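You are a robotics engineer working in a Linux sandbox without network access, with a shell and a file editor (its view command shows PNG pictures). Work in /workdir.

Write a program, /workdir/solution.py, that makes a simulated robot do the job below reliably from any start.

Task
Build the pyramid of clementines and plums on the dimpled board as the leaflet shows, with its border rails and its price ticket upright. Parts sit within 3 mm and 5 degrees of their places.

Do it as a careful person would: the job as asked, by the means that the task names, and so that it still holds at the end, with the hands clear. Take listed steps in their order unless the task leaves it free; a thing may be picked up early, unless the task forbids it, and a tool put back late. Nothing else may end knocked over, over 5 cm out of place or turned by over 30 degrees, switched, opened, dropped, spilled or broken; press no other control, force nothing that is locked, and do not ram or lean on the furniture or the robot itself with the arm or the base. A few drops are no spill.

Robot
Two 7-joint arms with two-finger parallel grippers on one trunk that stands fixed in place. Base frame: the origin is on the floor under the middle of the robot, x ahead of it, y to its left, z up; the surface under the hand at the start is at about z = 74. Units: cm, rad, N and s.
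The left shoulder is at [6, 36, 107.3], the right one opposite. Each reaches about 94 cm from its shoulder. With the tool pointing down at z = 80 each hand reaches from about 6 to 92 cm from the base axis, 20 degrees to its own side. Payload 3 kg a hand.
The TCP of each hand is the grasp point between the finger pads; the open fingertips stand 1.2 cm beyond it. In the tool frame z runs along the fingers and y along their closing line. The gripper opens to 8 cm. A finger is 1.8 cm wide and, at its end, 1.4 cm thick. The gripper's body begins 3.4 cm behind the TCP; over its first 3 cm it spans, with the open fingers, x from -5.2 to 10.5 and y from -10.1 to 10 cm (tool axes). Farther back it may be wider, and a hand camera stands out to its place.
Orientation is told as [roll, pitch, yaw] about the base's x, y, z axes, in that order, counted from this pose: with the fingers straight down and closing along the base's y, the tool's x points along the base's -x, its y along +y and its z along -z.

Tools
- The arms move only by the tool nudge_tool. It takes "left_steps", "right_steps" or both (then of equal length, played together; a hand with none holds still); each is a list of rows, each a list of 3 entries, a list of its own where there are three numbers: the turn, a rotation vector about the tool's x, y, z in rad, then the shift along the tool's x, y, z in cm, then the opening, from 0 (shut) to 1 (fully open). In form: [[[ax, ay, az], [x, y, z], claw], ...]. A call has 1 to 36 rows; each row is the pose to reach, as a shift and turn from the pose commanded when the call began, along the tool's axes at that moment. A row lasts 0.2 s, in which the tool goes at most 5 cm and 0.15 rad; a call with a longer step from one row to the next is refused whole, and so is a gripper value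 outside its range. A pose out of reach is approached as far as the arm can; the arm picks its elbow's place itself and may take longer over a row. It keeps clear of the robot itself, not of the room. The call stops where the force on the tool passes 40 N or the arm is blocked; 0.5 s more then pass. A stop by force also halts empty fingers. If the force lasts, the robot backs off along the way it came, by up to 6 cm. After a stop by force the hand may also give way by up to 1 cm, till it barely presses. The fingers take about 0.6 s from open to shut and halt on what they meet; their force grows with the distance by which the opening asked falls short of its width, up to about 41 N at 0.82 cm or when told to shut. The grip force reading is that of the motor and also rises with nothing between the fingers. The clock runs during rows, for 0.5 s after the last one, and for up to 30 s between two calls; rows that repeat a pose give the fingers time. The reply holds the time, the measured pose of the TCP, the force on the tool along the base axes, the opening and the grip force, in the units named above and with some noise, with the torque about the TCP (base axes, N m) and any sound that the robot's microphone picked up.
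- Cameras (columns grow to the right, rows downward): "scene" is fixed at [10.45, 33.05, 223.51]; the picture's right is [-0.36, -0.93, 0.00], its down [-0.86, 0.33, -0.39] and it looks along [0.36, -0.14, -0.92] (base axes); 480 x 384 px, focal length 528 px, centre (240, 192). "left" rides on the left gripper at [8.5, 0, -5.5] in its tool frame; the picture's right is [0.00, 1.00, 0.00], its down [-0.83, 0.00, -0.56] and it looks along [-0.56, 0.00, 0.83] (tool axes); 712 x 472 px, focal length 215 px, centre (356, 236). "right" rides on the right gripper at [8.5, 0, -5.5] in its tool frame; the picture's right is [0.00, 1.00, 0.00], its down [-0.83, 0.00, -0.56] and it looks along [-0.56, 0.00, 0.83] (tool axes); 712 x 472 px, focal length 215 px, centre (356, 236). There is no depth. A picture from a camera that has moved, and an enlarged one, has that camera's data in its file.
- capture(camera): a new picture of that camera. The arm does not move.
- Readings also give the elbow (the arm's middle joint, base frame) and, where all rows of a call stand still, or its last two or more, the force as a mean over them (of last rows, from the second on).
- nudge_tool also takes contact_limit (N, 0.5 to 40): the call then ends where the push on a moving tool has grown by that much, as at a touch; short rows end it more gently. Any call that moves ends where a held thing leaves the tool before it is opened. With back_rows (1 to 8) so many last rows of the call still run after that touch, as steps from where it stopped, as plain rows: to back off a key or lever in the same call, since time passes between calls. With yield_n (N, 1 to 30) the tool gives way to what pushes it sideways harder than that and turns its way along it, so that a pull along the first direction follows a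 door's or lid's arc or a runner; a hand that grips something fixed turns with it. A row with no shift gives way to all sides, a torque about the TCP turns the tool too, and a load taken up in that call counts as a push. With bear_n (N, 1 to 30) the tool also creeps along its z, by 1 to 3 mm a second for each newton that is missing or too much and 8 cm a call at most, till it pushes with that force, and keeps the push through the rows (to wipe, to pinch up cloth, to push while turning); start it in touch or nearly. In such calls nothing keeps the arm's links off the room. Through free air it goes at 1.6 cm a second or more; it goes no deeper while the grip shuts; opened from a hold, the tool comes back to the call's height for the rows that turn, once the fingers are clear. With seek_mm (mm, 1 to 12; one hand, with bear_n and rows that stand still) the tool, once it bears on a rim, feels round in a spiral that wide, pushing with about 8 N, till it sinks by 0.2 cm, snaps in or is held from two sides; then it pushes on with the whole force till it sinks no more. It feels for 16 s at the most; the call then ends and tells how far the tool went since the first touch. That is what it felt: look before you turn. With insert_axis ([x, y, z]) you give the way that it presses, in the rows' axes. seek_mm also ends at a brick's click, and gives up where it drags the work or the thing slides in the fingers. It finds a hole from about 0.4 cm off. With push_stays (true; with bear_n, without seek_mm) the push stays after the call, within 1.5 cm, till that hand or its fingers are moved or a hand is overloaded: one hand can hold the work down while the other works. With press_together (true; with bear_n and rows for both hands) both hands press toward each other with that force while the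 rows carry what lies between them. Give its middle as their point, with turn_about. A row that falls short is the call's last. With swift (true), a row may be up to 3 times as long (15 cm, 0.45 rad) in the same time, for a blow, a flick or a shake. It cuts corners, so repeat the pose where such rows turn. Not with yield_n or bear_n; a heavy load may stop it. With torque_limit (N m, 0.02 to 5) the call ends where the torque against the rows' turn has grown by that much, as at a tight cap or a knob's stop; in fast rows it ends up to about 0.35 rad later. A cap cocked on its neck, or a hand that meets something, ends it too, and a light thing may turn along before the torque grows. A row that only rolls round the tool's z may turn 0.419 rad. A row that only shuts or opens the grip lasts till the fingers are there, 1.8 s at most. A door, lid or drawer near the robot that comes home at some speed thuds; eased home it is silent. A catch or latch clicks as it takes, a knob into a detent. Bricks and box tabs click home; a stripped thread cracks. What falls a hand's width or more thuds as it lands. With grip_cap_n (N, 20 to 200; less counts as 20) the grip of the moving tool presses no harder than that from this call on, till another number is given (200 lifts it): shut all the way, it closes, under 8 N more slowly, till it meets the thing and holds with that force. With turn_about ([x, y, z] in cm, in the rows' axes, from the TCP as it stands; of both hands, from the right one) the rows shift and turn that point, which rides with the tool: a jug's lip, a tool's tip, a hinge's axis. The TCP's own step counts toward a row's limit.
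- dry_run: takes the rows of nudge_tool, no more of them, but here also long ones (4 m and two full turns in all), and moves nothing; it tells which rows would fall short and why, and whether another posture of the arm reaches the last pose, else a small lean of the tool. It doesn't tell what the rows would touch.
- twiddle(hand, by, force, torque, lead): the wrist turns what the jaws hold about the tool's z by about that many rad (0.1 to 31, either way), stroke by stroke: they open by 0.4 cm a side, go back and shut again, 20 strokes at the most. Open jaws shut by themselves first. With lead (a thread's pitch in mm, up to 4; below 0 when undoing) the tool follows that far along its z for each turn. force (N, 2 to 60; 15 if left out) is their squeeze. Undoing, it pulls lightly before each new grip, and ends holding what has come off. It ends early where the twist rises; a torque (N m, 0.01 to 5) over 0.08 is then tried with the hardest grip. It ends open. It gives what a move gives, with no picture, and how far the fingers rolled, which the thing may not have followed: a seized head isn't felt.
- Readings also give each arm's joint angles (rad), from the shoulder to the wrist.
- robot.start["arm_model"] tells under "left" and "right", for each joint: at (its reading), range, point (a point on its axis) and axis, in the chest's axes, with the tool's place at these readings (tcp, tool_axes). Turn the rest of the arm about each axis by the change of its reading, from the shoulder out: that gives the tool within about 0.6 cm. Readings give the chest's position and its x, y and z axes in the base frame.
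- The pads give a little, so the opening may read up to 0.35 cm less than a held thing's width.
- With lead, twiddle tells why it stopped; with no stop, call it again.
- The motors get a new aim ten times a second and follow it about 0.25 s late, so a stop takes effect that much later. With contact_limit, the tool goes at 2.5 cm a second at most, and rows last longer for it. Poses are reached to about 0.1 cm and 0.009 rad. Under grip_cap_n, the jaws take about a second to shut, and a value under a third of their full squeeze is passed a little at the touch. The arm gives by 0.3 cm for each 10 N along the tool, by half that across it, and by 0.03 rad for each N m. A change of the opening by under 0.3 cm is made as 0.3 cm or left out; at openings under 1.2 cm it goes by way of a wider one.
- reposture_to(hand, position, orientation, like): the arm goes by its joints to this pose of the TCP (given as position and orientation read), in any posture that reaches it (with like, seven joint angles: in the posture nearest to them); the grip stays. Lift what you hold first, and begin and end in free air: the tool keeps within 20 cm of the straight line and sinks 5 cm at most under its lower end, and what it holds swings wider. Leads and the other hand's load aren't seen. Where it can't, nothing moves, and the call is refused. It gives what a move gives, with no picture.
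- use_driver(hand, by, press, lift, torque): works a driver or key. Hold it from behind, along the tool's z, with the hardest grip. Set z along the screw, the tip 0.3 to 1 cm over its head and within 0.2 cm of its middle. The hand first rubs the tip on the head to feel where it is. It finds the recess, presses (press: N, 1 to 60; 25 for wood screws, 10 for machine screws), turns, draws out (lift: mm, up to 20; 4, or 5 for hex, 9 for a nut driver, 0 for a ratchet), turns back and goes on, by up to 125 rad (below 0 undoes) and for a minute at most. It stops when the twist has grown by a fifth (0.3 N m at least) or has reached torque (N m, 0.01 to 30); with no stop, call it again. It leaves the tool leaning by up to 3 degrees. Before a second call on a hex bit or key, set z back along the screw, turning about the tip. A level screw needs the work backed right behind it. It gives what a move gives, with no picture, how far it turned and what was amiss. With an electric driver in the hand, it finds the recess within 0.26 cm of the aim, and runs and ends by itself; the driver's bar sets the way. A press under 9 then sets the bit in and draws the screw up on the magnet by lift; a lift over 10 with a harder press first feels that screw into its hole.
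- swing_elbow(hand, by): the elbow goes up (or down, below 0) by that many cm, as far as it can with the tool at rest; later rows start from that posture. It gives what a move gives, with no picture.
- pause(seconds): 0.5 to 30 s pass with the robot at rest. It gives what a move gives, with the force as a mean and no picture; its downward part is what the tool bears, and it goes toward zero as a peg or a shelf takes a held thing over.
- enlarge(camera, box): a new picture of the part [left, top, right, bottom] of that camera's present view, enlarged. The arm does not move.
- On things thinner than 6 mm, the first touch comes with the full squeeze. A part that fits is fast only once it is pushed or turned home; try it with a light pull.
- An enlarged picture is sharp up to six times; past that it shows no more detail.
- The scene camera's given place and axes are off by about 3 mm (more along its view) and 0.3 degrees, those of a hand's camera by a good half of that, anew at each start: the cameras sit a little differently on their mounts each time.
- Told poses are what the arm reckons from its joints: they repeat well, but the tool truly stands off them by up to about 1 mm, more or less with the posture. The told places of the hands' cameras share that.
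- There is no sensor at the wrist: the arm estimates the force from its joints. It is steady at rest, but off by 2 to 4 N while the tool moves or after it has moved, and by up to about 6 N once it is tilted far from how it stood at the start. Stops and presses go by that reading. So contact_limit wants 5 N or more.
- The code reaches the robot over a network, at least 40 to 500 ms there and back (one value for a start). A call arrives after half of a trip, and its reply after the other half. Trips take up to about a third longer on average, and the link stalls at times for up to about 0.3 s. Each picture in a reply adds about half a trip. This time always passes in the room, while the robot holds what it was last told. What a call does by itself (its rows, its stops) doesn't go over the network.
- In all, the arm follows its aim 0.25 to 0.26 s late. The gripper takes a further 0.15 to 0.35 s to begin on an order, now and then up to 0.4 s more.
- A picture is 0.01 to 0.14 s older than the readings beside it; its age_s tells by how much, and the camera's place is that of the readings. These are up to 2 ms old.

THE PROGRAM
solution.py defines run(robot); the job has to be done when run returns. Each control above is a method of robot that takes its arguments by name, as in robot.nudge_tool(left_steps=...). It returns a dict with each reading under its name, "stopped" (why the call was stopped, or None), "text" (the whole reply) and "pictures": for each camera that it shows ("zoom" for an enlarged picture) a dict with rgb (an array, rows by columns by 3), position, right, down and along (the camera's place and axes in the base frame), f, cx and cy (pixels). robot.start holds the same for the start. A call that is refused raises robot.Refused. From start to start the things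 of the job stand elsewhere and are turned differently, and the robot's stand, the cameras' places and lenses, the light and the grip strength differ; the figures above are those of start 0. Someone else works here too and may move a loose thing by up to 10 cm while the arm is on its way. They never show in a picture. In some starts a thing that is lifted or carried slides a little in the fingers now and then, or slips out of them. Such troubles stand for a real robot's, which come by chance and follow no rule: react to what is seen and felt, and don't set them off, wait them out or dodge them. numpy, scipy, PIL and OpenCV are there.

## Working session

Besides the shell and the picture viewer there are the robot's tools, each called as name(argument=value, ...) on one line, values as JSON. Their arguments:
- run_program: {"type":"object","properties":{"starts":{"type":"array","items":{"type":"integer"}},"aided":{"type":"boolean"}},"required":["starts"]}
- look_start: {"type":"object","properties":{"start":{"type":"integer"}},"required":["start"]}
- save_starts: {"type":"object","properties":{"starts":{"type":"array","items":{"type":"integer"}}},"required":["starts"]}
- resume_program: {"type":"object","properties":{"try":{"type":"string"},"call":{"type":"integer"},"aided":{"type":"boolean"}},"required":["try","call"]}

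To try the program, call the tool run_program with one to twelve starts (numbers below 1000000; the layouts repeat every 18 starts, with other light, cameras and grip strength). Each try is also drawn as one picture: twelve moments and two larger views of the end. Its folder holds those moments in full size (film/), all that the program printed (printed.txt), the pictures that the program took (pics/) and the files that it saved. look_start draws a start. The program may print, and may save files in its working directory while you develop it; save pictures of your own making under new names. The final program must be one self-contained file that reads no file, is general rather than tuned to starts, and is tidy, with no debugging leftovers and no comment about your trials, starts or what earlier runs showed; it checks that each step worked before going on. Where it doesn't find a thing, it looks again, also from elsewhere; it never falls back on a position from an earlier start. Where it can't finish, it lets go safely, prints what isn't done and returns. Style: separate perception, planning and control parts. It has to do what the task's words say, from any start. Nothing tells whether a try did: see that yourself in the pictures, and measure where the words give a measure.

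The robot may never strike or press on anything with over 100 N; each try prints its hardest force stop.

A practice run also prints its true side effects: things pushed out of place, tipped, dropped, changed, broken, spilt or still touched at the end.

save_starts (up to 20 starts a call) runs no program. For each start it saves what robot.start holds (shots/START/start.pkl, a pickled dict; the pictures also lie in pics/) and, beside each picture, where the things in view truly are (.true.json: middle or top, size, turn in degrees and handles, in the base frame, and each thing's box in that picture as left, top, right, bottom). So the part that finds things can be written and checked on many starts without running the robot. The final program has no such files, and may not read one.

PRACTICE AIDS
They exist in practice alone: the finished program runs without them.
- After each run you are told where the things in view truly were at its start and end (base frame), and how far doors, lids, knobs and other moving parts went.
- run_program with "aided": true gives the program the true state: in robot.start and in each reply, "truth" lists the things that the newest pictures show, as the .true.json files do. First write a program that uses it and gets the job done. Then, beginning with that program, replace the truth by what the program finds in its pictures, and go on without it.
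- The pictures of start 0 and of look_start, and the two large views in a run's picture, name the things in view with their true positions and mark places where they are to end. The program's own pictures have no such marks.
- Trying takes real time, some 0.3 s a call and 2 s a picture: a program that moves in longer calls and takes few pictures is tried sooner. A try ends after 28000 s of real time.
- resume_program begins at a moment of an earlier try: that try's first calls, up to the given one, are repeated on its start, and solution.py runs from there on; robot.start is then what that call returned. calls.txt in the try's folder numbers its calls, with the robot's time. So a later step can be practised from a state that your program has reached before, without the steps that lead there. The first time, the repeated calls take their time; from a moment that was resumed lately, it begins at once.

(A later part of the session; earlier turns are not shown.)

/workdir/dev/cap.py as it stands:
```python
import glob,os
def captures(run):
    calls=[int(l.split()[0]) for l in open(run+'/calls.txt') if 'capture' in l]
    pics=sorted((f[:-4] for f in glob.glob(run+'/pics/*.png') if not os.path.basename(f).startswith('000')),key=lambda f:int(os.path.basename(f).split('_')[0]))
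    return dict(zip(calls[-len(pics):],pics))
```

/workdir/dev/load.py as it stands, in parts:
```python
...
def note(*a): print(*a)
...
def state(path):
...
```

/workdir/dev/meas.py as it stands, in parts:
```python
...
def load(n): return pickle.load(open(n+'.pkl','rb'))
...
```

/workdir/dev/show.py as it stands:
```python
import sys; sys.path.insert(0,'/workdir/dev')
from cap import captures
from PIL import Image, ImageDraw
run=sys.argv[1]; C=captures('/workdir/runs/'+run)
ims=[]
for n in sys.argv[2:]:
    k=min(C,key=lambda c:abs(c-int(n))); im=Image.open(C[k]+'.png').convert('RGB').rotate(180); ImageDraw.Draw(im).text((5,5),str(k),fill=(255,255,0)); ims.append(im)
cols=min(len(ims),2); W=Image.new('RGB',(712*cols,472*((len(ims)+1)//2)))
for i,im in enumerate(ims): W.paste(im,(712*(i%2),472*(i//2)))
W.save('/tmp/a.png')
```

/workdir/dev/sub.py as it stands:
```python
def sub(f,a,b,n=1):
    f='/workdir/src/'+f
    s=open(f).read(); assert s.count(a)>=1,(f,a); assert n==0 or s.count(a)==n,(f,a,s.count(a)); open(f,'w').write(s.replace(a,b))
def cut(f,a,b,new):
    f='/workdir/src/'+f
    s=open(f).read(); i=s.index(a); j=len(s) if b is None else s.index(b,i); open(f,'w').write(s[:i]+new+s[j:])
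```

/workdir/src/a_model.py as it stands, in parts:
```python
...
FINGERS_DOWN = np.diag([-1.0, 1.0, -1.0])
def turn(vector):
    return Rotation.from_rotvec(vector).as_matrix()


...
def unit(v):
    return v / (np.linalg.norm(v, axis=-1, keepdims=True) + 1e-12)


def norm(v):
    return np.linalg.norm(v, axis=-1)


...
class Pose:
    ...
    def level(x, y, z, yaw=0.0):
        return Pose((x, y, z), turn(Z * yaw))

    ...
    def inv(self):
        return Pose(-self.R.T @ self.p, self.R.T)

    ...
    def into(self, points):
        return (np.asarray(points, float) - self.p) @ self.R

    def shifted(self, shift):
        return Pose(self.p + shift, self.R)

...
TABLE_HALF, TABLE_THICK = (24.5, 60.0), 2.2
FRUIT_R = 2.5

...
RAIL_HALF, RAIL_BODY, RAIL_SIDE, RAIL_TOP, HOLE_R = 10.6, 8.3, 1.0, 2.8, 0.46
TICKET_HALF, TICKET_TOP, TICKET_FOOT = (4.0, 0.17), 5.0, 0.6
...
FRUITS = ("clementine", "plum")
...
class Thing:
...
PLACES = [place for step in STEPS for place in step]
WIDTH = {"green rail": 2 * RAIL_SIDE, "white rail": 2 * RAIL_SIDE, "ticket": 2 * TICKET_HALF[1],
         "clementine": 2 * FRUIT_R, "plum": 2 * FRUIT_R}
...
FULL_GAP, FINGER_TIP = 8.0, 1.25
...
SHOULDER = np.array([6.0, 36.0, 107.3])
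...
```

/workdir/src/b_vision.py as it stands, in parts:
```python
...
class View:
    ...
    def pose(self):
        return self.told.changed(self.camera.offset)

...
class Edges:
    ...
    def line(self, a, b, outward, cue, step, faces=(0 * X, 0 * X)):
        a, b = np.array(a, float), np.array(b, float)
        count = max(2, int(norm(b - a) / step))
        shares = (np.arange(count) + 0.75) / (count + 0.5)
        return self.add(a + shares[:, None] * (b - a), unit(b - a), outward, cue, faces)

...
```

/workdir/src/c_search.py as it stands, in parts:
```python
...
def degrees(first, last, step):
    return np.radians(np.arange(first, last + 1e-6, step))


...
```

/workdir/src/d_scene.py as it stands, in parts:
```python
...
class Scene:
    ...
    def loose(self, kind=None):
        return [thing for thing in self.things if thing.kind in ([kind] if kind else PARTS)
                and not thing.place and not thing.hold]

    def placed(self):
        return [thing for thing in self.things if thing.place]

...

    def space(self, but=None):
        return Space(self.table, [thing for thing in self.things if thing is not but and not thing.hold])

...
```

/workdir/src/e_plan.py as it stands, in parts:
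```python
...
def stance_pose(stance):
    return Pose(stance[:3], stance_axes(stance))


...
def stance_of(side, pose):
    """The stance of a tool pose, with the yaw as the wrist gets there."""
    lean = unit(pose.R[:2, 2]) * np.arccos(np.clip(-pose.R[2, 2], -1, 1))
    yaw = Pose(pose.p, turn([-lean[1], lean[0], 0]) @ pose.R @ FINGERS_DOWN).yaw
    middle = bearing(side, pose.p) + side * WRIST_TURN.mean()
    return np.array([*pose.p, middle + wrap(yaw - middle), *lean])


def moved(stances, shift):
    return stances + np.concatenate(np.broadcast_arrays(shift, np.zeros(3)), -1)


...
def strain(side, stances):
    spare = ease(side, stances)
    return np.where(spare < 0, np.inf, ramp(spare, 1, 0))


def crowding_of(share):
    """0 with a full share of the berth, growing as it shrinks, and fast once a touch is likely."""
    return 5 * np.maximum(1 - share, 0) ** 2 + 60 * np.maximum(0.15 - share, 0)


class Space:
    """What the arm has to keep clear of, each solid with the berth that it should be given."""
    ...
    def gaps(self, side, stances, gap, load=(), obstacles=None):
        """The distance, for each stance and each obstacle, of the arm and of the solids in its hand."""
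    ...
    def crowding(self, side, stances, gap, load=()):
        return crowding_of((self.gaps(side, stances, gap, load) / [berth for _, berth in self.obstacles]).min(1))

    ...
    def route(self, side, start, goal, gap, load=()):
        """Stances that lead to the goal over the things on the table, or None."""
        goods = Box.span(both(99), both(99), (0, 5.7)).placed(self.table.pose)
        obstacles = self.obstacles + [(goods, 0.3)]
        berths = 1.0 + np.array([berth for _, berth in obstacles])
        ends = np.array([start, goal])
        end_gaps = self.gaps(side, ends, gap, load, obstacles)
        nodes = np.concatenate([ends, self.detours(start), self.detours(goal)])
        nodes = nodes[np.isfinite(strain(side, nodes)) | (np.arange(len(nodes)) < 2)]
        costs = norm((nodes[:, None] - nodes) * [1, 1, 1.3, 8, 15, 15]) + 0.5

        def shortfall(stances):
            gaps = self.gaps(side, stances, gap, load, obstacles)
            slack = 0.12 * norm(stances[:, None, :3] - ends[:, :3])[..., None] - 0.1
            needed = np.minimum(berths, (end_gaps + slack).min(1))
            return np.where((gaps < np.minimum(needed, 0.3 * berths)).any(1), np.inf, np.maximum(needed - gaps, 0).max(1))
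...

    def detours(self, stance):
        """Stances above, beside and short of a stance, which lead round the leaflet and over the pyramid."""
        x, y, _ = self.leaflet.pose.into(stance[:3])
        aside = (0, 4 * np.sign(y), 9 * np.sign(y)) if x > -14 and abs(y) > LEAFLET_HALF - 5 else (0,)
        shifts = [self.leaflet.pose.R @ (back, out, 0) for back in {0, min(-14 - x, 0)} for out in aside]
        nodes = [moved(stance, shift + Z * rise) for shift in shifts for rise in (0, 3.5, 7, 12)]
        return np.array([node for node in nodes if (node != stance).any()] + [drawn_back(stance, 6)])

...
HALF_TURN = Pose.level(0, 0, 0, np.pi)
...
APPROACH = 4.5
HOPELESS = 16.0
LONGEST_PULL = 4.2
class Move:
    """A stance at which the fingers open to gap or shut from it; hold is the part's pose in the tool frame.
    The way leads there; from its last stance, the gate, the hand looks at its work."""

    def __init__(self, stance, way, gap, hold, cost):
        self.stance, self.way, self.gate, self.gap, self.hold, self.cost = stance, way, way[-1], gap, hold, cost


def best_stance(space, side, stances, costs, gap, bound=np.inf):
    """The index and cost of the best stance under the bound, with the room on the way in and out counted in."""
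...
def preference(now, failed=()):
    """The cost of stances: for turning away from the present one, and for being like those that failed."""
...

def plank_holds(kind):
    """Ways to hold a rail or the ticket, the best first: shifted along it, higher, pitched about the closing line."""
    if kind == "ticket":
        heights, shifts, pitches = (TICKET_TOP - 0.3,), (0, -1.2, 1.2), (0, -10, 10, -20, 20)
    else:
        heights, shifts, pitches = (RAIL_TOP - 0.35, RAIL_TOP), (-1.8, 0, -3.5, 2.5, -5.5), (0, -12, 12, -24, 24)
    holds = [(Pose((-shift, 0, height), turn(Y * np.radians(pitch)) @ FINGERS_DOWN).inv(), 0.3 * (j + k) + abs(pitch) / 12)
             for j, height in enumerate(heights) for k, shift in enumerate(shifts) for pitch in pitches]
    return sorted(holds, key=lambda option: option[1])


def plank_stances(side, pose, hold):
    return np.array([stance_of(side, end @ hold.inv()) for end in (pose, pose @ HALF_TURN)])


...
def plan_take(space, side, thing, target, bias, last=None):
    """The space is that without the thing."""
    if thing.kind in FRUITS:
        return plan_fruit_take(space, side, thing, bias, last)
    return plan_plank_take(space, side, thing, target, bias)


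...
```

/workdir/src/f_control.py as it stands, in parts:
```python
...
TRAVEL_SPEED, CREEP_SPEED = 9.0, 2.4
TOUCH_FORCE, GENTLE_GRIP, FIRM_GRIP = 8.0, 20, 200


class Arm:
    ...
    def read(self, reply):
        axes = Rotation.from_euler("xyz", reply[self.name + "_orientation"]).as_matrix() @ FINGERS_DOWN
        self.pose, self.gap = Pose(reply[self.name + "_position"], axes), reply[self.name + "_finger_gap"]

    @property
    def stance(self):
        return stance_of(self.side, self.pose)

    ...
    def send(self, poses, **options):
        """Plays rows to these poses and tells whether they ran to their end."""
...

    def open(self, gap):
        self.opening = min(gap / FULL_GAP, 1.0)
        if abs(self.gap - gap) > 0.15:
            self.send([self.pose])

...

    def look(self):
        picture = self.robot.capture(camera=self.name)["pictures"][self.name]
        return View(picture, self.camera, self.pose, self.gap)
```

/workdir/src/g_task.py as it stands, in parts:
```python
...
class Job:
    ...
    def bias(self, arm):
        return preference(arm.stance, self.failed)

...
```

```bash
cd /workdir && grep -A12 "take ticket" runs/015_start5/log.txt | cut -c1-150; grep "sits ticket" runs/015_start{5,12,17}/log.txt; grep -h "seated" runs/015_start{0,5,9,12,17}/log.txt | tr '\n' ';'; echo; sed -n '14,32p' runs/015_start17/log.txt | cut -c1-190; cat > dev/t9.py <<'EOF'
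exec(open('/workdir/dev/load.py').read())
f=sorted(glob.glob('runs/015_start9/state_*.pkl'))[-1]; s,c=state(f); print(f)
T=s.loose('ticket')[0]; L=s.leaflet.pose
print('ticket in leaflet',L.into(T.pose.p),np.degrees(T.pose.yaw-L.yaw),'wall',24.5-s.table.pose.into(T.pose.p)[0], T.pose.p)
for i in (0,3,5,12,17):
    s2,_=state(sorted(glob.glob(f'runs/015_start{i}/state_*.pkl'))[0]); t=s2.loose('ticket')[0]; print(i,s2.leaflet.pose.into(t.pose.p),np.degrees(t.pose.yaw-s2.leaflet.pose.yaw).round(),'board',s2.leaflet.pose.into(s2.board.pose.p),np.degrees(s2.board.pose.yaw).round())
sp=s.space(T); target=s.board.pose@PLACES[-1].pose
for hold,price in plank_holds('ticket'):
    st=plank_stances(1,T.pose,hold)
    print(hold.p,round(price,1),np.degrees(st[:,3]).round(),sp.gaps(1,st,1.0).min(1),sp.gaps(1,st,1.0).argmin(1),sp.gaps(1,moved(st,4.5*Z),1.0).min(1),strain(1,st))
EOF
python3 dev/t9.py; python3 dev/show.py 015_start9 6 8
```

```text
[348 796]  take ticket [84.46 28.2  79.3 ] yaw 88 lean [-0.  0.] gap 2.3 hold [0.  0.  4.7] cost 2.07
[352 807]   loose ticket 0.74 True [-0.33  0.07  0.  ]
[355 814]   gripped 0.34 [-0.09  0.06 -0.  ]
[356 816]  put [  0.  -12.8   2.4] [54.04 -7.98 81.04] yaw -90 lean [0. 0.] gap 1.4 hold [0.  0.  4.7] cost 1.16
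[361 829]   board 0.78 [ 0.08  0.   -0.01] -0.09
[361 829]   held 1.0 [-0.02  0.03  0.01] [ 0.04  0.02 -0.03]
[364 835]   held 1.0 [-0.12 -0.02  0.04] [0.03 0.59 0.05]
[364 835]   board 0.81 [-0. -0.  0.] 0.01
[364 835]   seated [-0.15  0.02  0.14] 0.72
[367 839]   board 0.78 [-0.02  0.02  0.02] -0.03
[367 839]   sits ticket 0.88 0.51 0.1 1.09
[367 839] lost ticket [54.06 -8.01 76.36]
[367 839] == placed 18 setbacks 1 missing 1
runs/015_start5/log.txt:[367 839]   sits ticket 0.88 0.51 0.1 1.09
runs/015_start5/log.txt:[371 853]   sits ticket 0.75 0.23 0.04 4.59
runs/015_start5/log.txt:[373 856]   sits ticket 0.58 0.23 0.04 4.23
runs/015_start5/log.txt:[375 861]   sits ticket 0.98 0.75 0.09 0.9
runs/015_start5/log.txt:[379 868]   sits ticket 0.61 0.54 0.12 0.8
runs/015_start12/log.txt:[352 767]   sits ticket 0.67 0.89 0.03 0.77
runs/015_start12/log.txt:[356 776]   sits ticket 0.57 0.85 0.06 0.2
runs/015_start17/log.txt:[364 818]   sits ticket 0.46 0.89 0.1 0.33
runs/015_start17/log.txt:[369 832]   sits ticket 0.51 0.62 0.01 0.06
[35 87]   seated [-0.    0.04  0.15] 0.42;[64 149]   seated [-0.11 -0.02  0.05] 0.19;[79 180]   seated [ 0.01 -0.    0.02] 0.32;[94 209]   seated [ 0.01 -0.07 -0.04] 0.11;[351 740]   seated [-0.09  0.09  0.06] 0.35;[35 95]   seated [-0.06  0.01  0.02] 0.27;[73 170]   seated [-0.03 -0.04 -0.02] 0.31;[90 203]   seated [-0.12  0.04 -0.03] 0.12;[105 235]   seated [-0.01 -0.04 -0.  ] 0.12;[364 835]   seated [-0.15  0.02  0.14] 0.72;[37 85]   seated [0.04 0.05 0.  ] 0.22;[69 150]   seated [-0.26 -0.04  0.05] 0.51;[84 179]   seated [0.   0.01 0.07] 0.28;[99 208]   seated [-0.02 -0.04  0.03] 0.37;[35 88]   seated [-0.02  0.04  0.03] 0.35;[65 152]   seated [-0.04 -0.01  0.2 ] 0.99;[83 184]   seated [-0.08  0.03  0.07] 0.34;[103 221]   seated [0.07 0.03 0.02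] 0.26;[349 764]   seated [-0.09  0.07  0.1 ] 0.5;[41 108]   seated [-0.02  0.01  0.04] 0.13;[61 157]   seated [-0.04  0.01  0.1 ] 0.23;[80 195]   seated [-0.13  0.01  0.06] 0.29;[96 227]   seated [-0.06  0.01  0.03] 0.12;[348 790]   seated [0.08 0.03 0.22] 4.36;[361 814]   seated [-0.17 -0.11 -0.  ] 0.56;
[41 108]   seated [-0.02  0.01  0.04] 0.13
[44 112]   sits green rail 0.99 0.99 0.15 0.36
[44 112] == placed 1 setbacks 0 missing 0
[44 112]  take green rail [ 36.37 -26.86  76.45] yaw 91 lean [ 0. -0.] gap 2.7 hold [1.8  0.   2.45] cost 2.02
[46 121] no route [ 35.99 -42.02 108.01  -0.    -0.     0.  ] [ 36.37 -26.86  80.95   1.61   0.    -0.  ]
[46 121] == placed 1 setbacks 1 missing 0
[46 121]  take green rail [ 36.44 -28.66  76.45] yaw -88 lean [ 0. -0.] gap 2.7 hold [0.   0.   2.45] cost 2.32
[46 121] no route [ 35.99 -42.02 108.01  -0.    -0.     0.  ] [ 36.44 -28.66  80.95  -1.54   0.    -0.  ]
[46 121] == placed 1 setbacks 2 missing 0
[46 121]  take green rail [ 36.37 -26.86  76.45] yaw 91 lean [ 0. -0.] gap 2.7 hold [1.8  0.   2.45] cost 3.52
[46 121] no route [ 35.99 -42.02 108.01  -0.    -0.     0.  ] [ 36.37 -26.86  80.95   1.61   0.    -0.  ]
[46 121] == placed 1 setbacks 3 missing 0
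[46 121]  take green rail [ 36.44 -28.66  76.45] yaw -88 lean [ 0. -0.] gap 2.7 hold [0.   0.   2.45] cost 3.82
[46 121] no route [ 35.99 -42.02 108.01  -0.    -0.     0.  ] [ 36.44 -28.66  80.95  -1.54   0.    -0.  ]
[46 121] == placed 1 setbacks 4 missing 0
[46 121]  take green rail [ 36.37 -26.86  76.8 ] yaw 91 lean [  1. -24.] gap 2.7 hold [0.51 0.   3.29] cost 3.97
[49 132]   loose green rail 0.96 True [ 0.02  0.13 -0.  ]
[52 139]   gripped 1.95 [ 0.03 -0.03  0.  ]
[53 141]  put [0.  9.4 2.2] [41.22 -9.8  79.  ] yaw 2 lean [-24.  -1.] gap 2.7 hold [0.51 0.   3.29] cost 0.40
runs/015_start9/state_329.pkl
ticket in leaflet [ 9.14 28.76  0.6 ] 68.23659423498036 wall 5.84424010138806 [78.46 39.51 74.6 ]
0 [ 1.15 28.45  0.6 ] 74.0 board [-15.55   1.99   0.  ] -92.0
3 [-1.17 33.73  0.6 ] 93.0 board [-18.42  -0.55   0.  ] 86.0
5 [ 0.06 32.22  0.6 ] 89.0 board [-13.49  -4.2    0.  ] -91.0
12 [ 0.58 37.86  0.6 ] 74.0 board [-16.36  -0.51   0.  ] -92.0
17 [ 0.63 33.02  0.6 ] 89.0 board [-20.04  -1.65   0.  ] -178.0
[0.  0.  4.7] 0.0 [  68. -112.] [-4.35 -4.35] [1 1] [-4.35 -4.35] [0. 0.]
[1.2 0.  4.7] 0.3 [  68. -112.] [-4.8  -3.91] [1 1] [-4.8  -3.91] [0. 0.]
[-1.2  0.   4.7] 0.6 [  68. -112.] [-3.91 -4.8 ] [1 1] [-3.91 -4.8 ] [0. 0.]
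[0.82 0.   4.63] 0.8 [  68. -112.] [-4.07 -5.05] [1 1] [-4.07 -5.05] [0. 0.]
[-0.82  0.    4.63] 0.8 [  68. -112.] [-5.05 -4.07] [1 1] [-5.05 -4.07] [0. 0.]
[2.   0.   4.42] 1.1 [  68. -112.] [-4.51 -4.6 ] [1 1] [-4.51 -4.6 ] [0. 0.]
[0.37 0.   4.84] 1.1 [  68. -112.] [-5.49 -3.62] [1 1] [-5.49 -3.62] [0. 0.]
[-0.37  0.    4.84] 1.4 [  68. -112.] [-3.62 -5.49] [1 1] [-3.62 -5.49] [0. 0.]
[-2.    0.    4.42] 1.4 [  68. -112.] [-4.6  -4.51] [1 1] [-4.6  -4.51] [0. 0.]
[1.61 0.   4.42] 1.7 [  68. -112.] [-3.77 -5.7 ] [1 1] [-3.77 -5.7 ] [0. 0.]
[-1.61  0.    4.42] 1.7 [  68. -112.] [-5.7  -3.77] [1 1] [-5.7  -3.77] [0. 0.]
[2.74 0.   4.01] 2.0 [  68. -112.] [-4.22 -5.25] [1 1] [-4.22 -5.25] [0. 0.]
[-0.48  0.    4.83] 2.0 [  68. -112.] [-6.14 -3.33] [1 1] [-6.14 -3.33] [0. 0.]
[0.48 0.   4.83] 2.3 [  68. -112.] [-3.33 -6.14] [1 1] [-3.33 -6.14] [0. 0.]
[-2.74  0.    4.01] 2.3 [  68. -112.] [-5.25 -4.22] [1 1] [-5.25 -4.22] [0. 0.]
```

View /tmp/a.png

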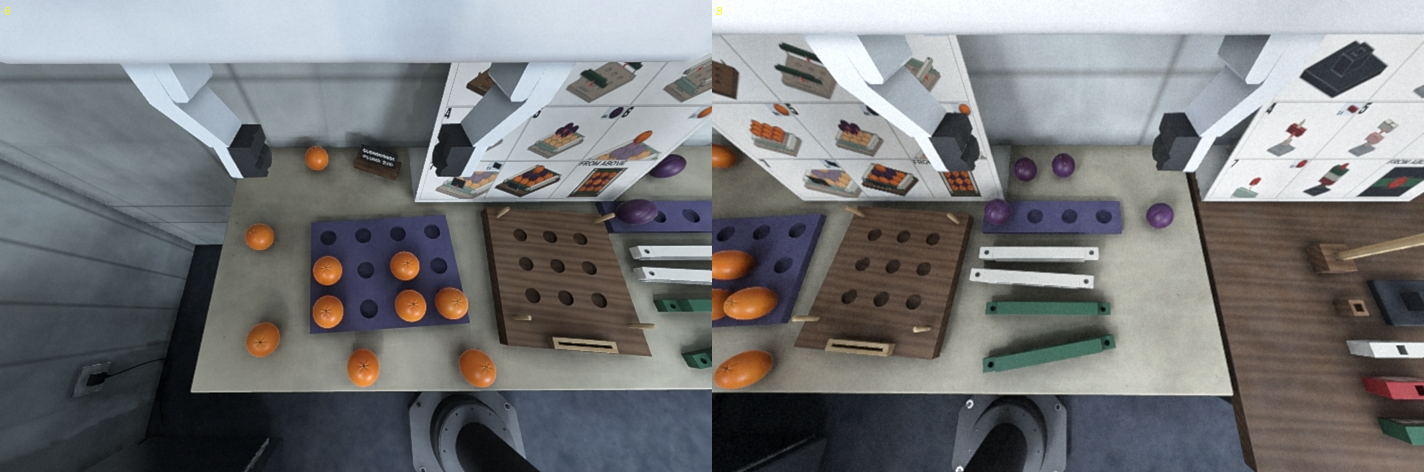

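```bash
cd /workdir && git status 2>/dev/null | head -1; ls runs | tail -9; grep -n "def pinch\|def shut" src/f_control.py
```

```text
013_start2
014_start2
015_start0
015_start12
015_start17
015_start3
015_start5
015_start9
016_start0
72:    def shut(self, kind):
```

```bash
cd /workdir && python3 - <<'EOF'
exec(open('dev/sub.py').read())
sub('a_model.py','FRUIT_R = 2.5','FRUIT_R = 2.47')
# ---- control
sub('f_control.py','TOUCH_FORCE, GENTLE_GRIP, FIRM_GRIP = 8.0, 20, 200\n','''TOUCH_FORCE, GENTLE_GRIP, FIRM_GRIP = 8.0, 20, 200
FRUIT_SQUEEZE, FRUIT_WIDTHS, LEAST_JAW_STEP = 3.2, (3.9, 5.1), 0.32
''')
sub('f_control.py','''reply[self.name + "_finger_gap"]
''','''reply[self.name + "_finger_gap"]
        self.squeeze = reply[self.name + "_finger_force"]
''')
cut('f_control.py','    def open(','    def look','''    def open(self, gap, **options):
        """Drives the fingers to a gap."""
        gap = min(gap, FULL_GAP)
        if abs(self.opening * FULL_GAP - gap) > 0.01:
            self.opening = gap / FULL_GAP
            self.send([self.pose] * (2 if options else 1), **options)

    def shut(self, kind):
        """Fruit bruises under the force of the shut jaws, so they close on it by half steps till they just press it."""
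        if kind not in FRUITS:
            self.open(0.0, grip_cap_n=FIRM_GRIP)
            return
        for gap in np.arange(FRUIT_WIDTHS[1], FRUIT_WIDTHS[0], -LEAST_JAW_STEP / 2):
            if self.opening * FULL_GAP < gap + LEAST_JAW_STEP:
                self.open(gap + 1.5 * LEAST_JAW_STEP)
            self.open(gap, grip_cap_n=GENTLE_GRIP)
            note("    pinch", gap, self.gap, self.squeeze)
            if self.squeeze > FRUIT_SQUEEZE:
                return

    def holds(self, kind):
        """Whether a part is between the fingers.  They follow a fruit that has come loose in them."""
        if kind not in FRUITS:
            return 0.4 * WIDTH[kind] < self.gap < WIDTH[kind] + 0.35 and self.opening == 0
        while self.squeeze < FRUIT_SQUEEZE / 3 and self.gap > FRUIT_WIDTHS[0]:
            note("    follow", self.gap, self.squeeze)
            self.open(self.opening * FULL_GAP - LEAST_JAW_STEP, grip_cap_n=GENTLE_GRIP)
        return self.squeeze >= FRUIT_SQUEEZE / 3

''')
# ---- planning
sub('e_plan.py','nodes = np.concatenate([ends, self.detours(start), self.detours(goal)])','nodes = np.concatenate([ends, self.detours(side, start), self.detours(side, goal)])')
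sub('e_plan.py','''    def detours(self, stance):
        """Stances above, beside and short of a stance, which lead round the leaflet and over the pyramid."""''','''    def detours(self, side, stance):
        """Stances above, beside and short of a stance, which lead round the leaflet and the shoulder and over the pyramid."""''')
sub('e_plan.py','''        nodes = [moved(stance, shift + Z * rise)''','''        outwards = (stance[:3] - SHOULDER * [1, side, 1]) * [1, 1, 0]
        shifts += [unit(outwards) * out for out in (4, 8) if norm(outwards) < 36]
        nodes = [moved(stance, shift + Z * rise)''')
cut('e_plan.py','def plank_holds','def plank_stances','''def plank_hold(shift, height, pitch):
    return Pose((-shift, 0, height), turn(Y * np.radians(pitch)) @ FINGERS_DOWN).inv()


def plank_holds(kind):
    """Ways to hold a rail or the ticket, the best first: shifted along it, higher, pitched about the closing line."""
    if kind == "ticket":
        heights, shifts, pitches = (TICKET_TOP - 0.3,), (0, -1.2, 1.2), (0, -10, 10, -20, 20)
    else:
        heights, shifts, pitches = (RAIL_TOP - 0.35, RAIL_TOP), (-1.8, 0, -3.5, 2.5, -5.5), (0, -12, 12, -24, 24)
    holds = [(plank_hold(shift, height, pitch), 0.3 * (j + k) + abs(pitch) / 12)
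             for j, height in enumerate(heights) for k, shift in enumerate(shifts) for pitch in pitches]
    return sorted(holds, key=lambda option: option[1])


''')
s=open('src/e_plan.py').read()
s+='''

def plan_swivel(space, side, ticket, holder, bias):
    """The hand is too wide to straddle a ticket that stands close along the wall.  Shut askew on it, the fingers swivel
    it with its holder; they can then draw it a little way to where there is room.  The space is that without the two."""
    away, gap = -space.leaflet.pose.R[:, 0], 6.5
    end = min((ticket.pose.shifted(away * pull) @ Pose.level(0, 0, 0, angle)
               for pull in (2.0, LONGEST_PULL - 0.6) for angle in degrees(-22, 22, 11)),
              key=lambda pose: min(price + space.crowding(side, plank_stances(side, pose, hold), 1.5).min()
                                   for hold, price in plank_holds("ticket")))
    crowded, uprights = Space(space.table, space.things + [ticket]), space.obstacles[1:]
    move, skews = None, degrees(-70, 70, 10)
    for shift, pitch, flip in itertools.product((0, -2, 2), (0, -15, 15, -30, 30), (Pose(), HALF_TURN)):
        hold = plank_hold(shift, TICKET_TOP - 0.3, pitch)
        load = [solid.placed(hold) for solid in Thing("holder", ticket.pose.inv() @ holder.pose).solids]
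        straight, last = ticket.pose @ flip @ hold.inv(), stance_of(side, end @ flip @ hold.inv())
        stances = np.array([stance_of(side, Pose(straight.p, turn(Z * skew) @ straight.R)) for skew in skews])
        room = np.min([space.gaps(side, stances + share * (last - stances), 1.0, load, uprights).min(1)
                       for share in (0, 0.3, 0.6, 1)], axis=0)
        costs = crowding_of(room / 1.2) + strain(side, last[None]) + np.abs(stances[:, 3] - last[3]) + abs(pitch) / 30
        best, cost = best_stance(crowded, side, stances, costs + bias(stances), gap, move.cost if move else HOPELESS)
        if best is not None:
            move = Move(stances[best], [moved(stances[best], Z * APPROACH)], gap, hold, cost, last)
    return move
'''
open('src/e_plan.py','w').write(s)
sub('e_plan.py','''    The way leads there; from its last stance, the gate, the hand looks at its work."""

    def __init__(self, stance, way, gap, hold, cost):
        self.stance, self.way, self.gate, self.gap, self.hold, self.cost = stance, way, way[-1], gap, hold, cost
''','''    The way leads there; from its last stance, the gate, the hand looks at its work.  It may drag the part to an end."""

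    def __init__(self, stance, way, gap, hold, cost, end=None):
        self.stance, self.way, self.gate, self.end = stance, way, way[-1], end
        self.gap, self.hold, self.cost = gap, hold, cost
''')
sub('d_scene.py','''    def space(self, but=None):
        return Space(self.table, [thing for thing in self.things if thing is not but and not thing.hold])''','''    def space(self, *but):
        return Space(self.table, [thing for thing in self.things if thing not in but and not thing.hold])''')
EOF
cat > dev/t9.py <<'EOF'
exec(open('/workdir/dev/load.py').read())
import time
f=sorted(glob.glob('runs/015_start9/state_*.pkl'))[-1]; s,c=state(f)
T=s.loose('ticket')[0]; L=s.leaflet.pose; H=[t for t in s.things if t.kind=='holder'][0]
target=s.board.pose@PLACES[-1].pose; bias=preference(np.array([40,30,100,0,0,0.]))
for x,y,yaw in ((9.14,28.76,68.2),(9,30,90),(9,30,110),(10,40,80),(7,28,90),(5.5,30,90),(9,28,45)):
    T.pose=L@Pose.level(x,y,.6,np.radians(yaw)); H.pose=T.pose.shifted(-.6*Z)
    m=plan_take(s.space(T),1,T,target,bias); t0=time.time()
    w=plan_swivel(s.space(T,H),1,T,H,bias); dt=time.time()-t0
    print((x,y,yaw),'direct',m and round(m.cost,1),'swivel',w and (round(w.cost,1),w.stance[:3],np.degrees(w.stance[3:]).round(),w.end[:3],np.degrees(w.end[3:]).round(),w.hold.p),round(dt,1))
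    if w:
        T.pose=stance_pose(w.end)@w.hold; H.pose=T.pose.shifted(-.6*Z)
        m=plan_take(s.space(T),1,T,target,bias); print('     after',L.into(T.pose.p),np.degrees(T.pose.yaw-L.yaw).round(),m and (round(m.cost,1),m.hold.p,np.degrees(m.stance[3:]).round()))
EOF
python3 dev/t9.py
```

```text
(9.14, 28.76, 68.2) direct None swivel (np.float64(10.2), array([78.46, 39.51, 79.3 ]), array([18.,  0., -0.]), array([74.86, 39.5 , 79.3 ]), array([46.,  0.,  0.]), array([0. , 0. , 4.7])) 0.9
     after [ 5.54 28.76  0.6 ] 46.0 (np.float64(3.8), array([1.2, 0. , 4.7]), array([-134.,    0.,    0.]))
(9, 30, 90) direct None swivel (np.float64(12.0), array([78.31, 40.75, 79.3 ]), array([-30.,  26., -15.]), array([74.71, 40.74, 79.3 ]), array([-68.,  11., -28.]), array([2.35, 0.  , 4.07])) 0.9
     after [ 5.4 30.   0.6] -68.0 (np.float64(10.4), array([0.48, 0.  , 4.83]), array([-68.,   8., -19.]))
(9, 30, 110) direct None swivel (np.float64(8.1), array([78.31, 40.75, 79.3 ]), array([-30.,  26., -15.]), array([74.71, 40.74, 79.3 ]), array([-48.,  20., -22.]), array([2.35, 0.  , 4.07])) 0.8
     after [ 5.4 30.   0.6] -48.0 (np.float64(1.7), array([-1.2,  0. ,  4.7]), array([-48.,   0.,   0.]))
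(10, 40, 80) direct None swivel None 0.6
(7, 28, 90) direct None swivel (np.float64(4.3), array([76.31, 40.74, 79.3 ]), array([30.,  0., -0.]), array([73.46, 40.59, 79.3 ]), array([68.,  0.,  0.]), array([2. , 0. , 4.7])) 0.9
     after [ 3.4 28.   0.6] 68.0 (np.float64(1.1), array([0. , 0. , 4.7]), array([68.,  0.,  0.]))
(5.5, 30, 90) direct None swivel (np.float64(0.8), array([74.81, 42.74, 79.3 ]), array([40.,  0., -0.]), array([71.96, 42.59, 79.3 ]), array([68.,  0.,  0.]), array([2. , 0. , 4.7])) 0.8
     after [ 1.9 30.   0.6] 68.0 (np.float64(1.1), array([0. , 0. , 4.7]), array([68.,  0.,  0.]))
(9, 28, 45) direct None swivel (np.float64(8.2), array([78.32, 38.75, 79.3 ]), array([15.,  0., -0.]), array([74.72, 38.74, 79.3 ]), array([34.,  0.,  0.]), array([0. , 0. , 4.7])) 0.9
     after [ 5.4 28.   0.6] 34.0 (np.float64(3.2), array([1.2, 0. , 4.7]), array([34.,  0.,  0.]))
```

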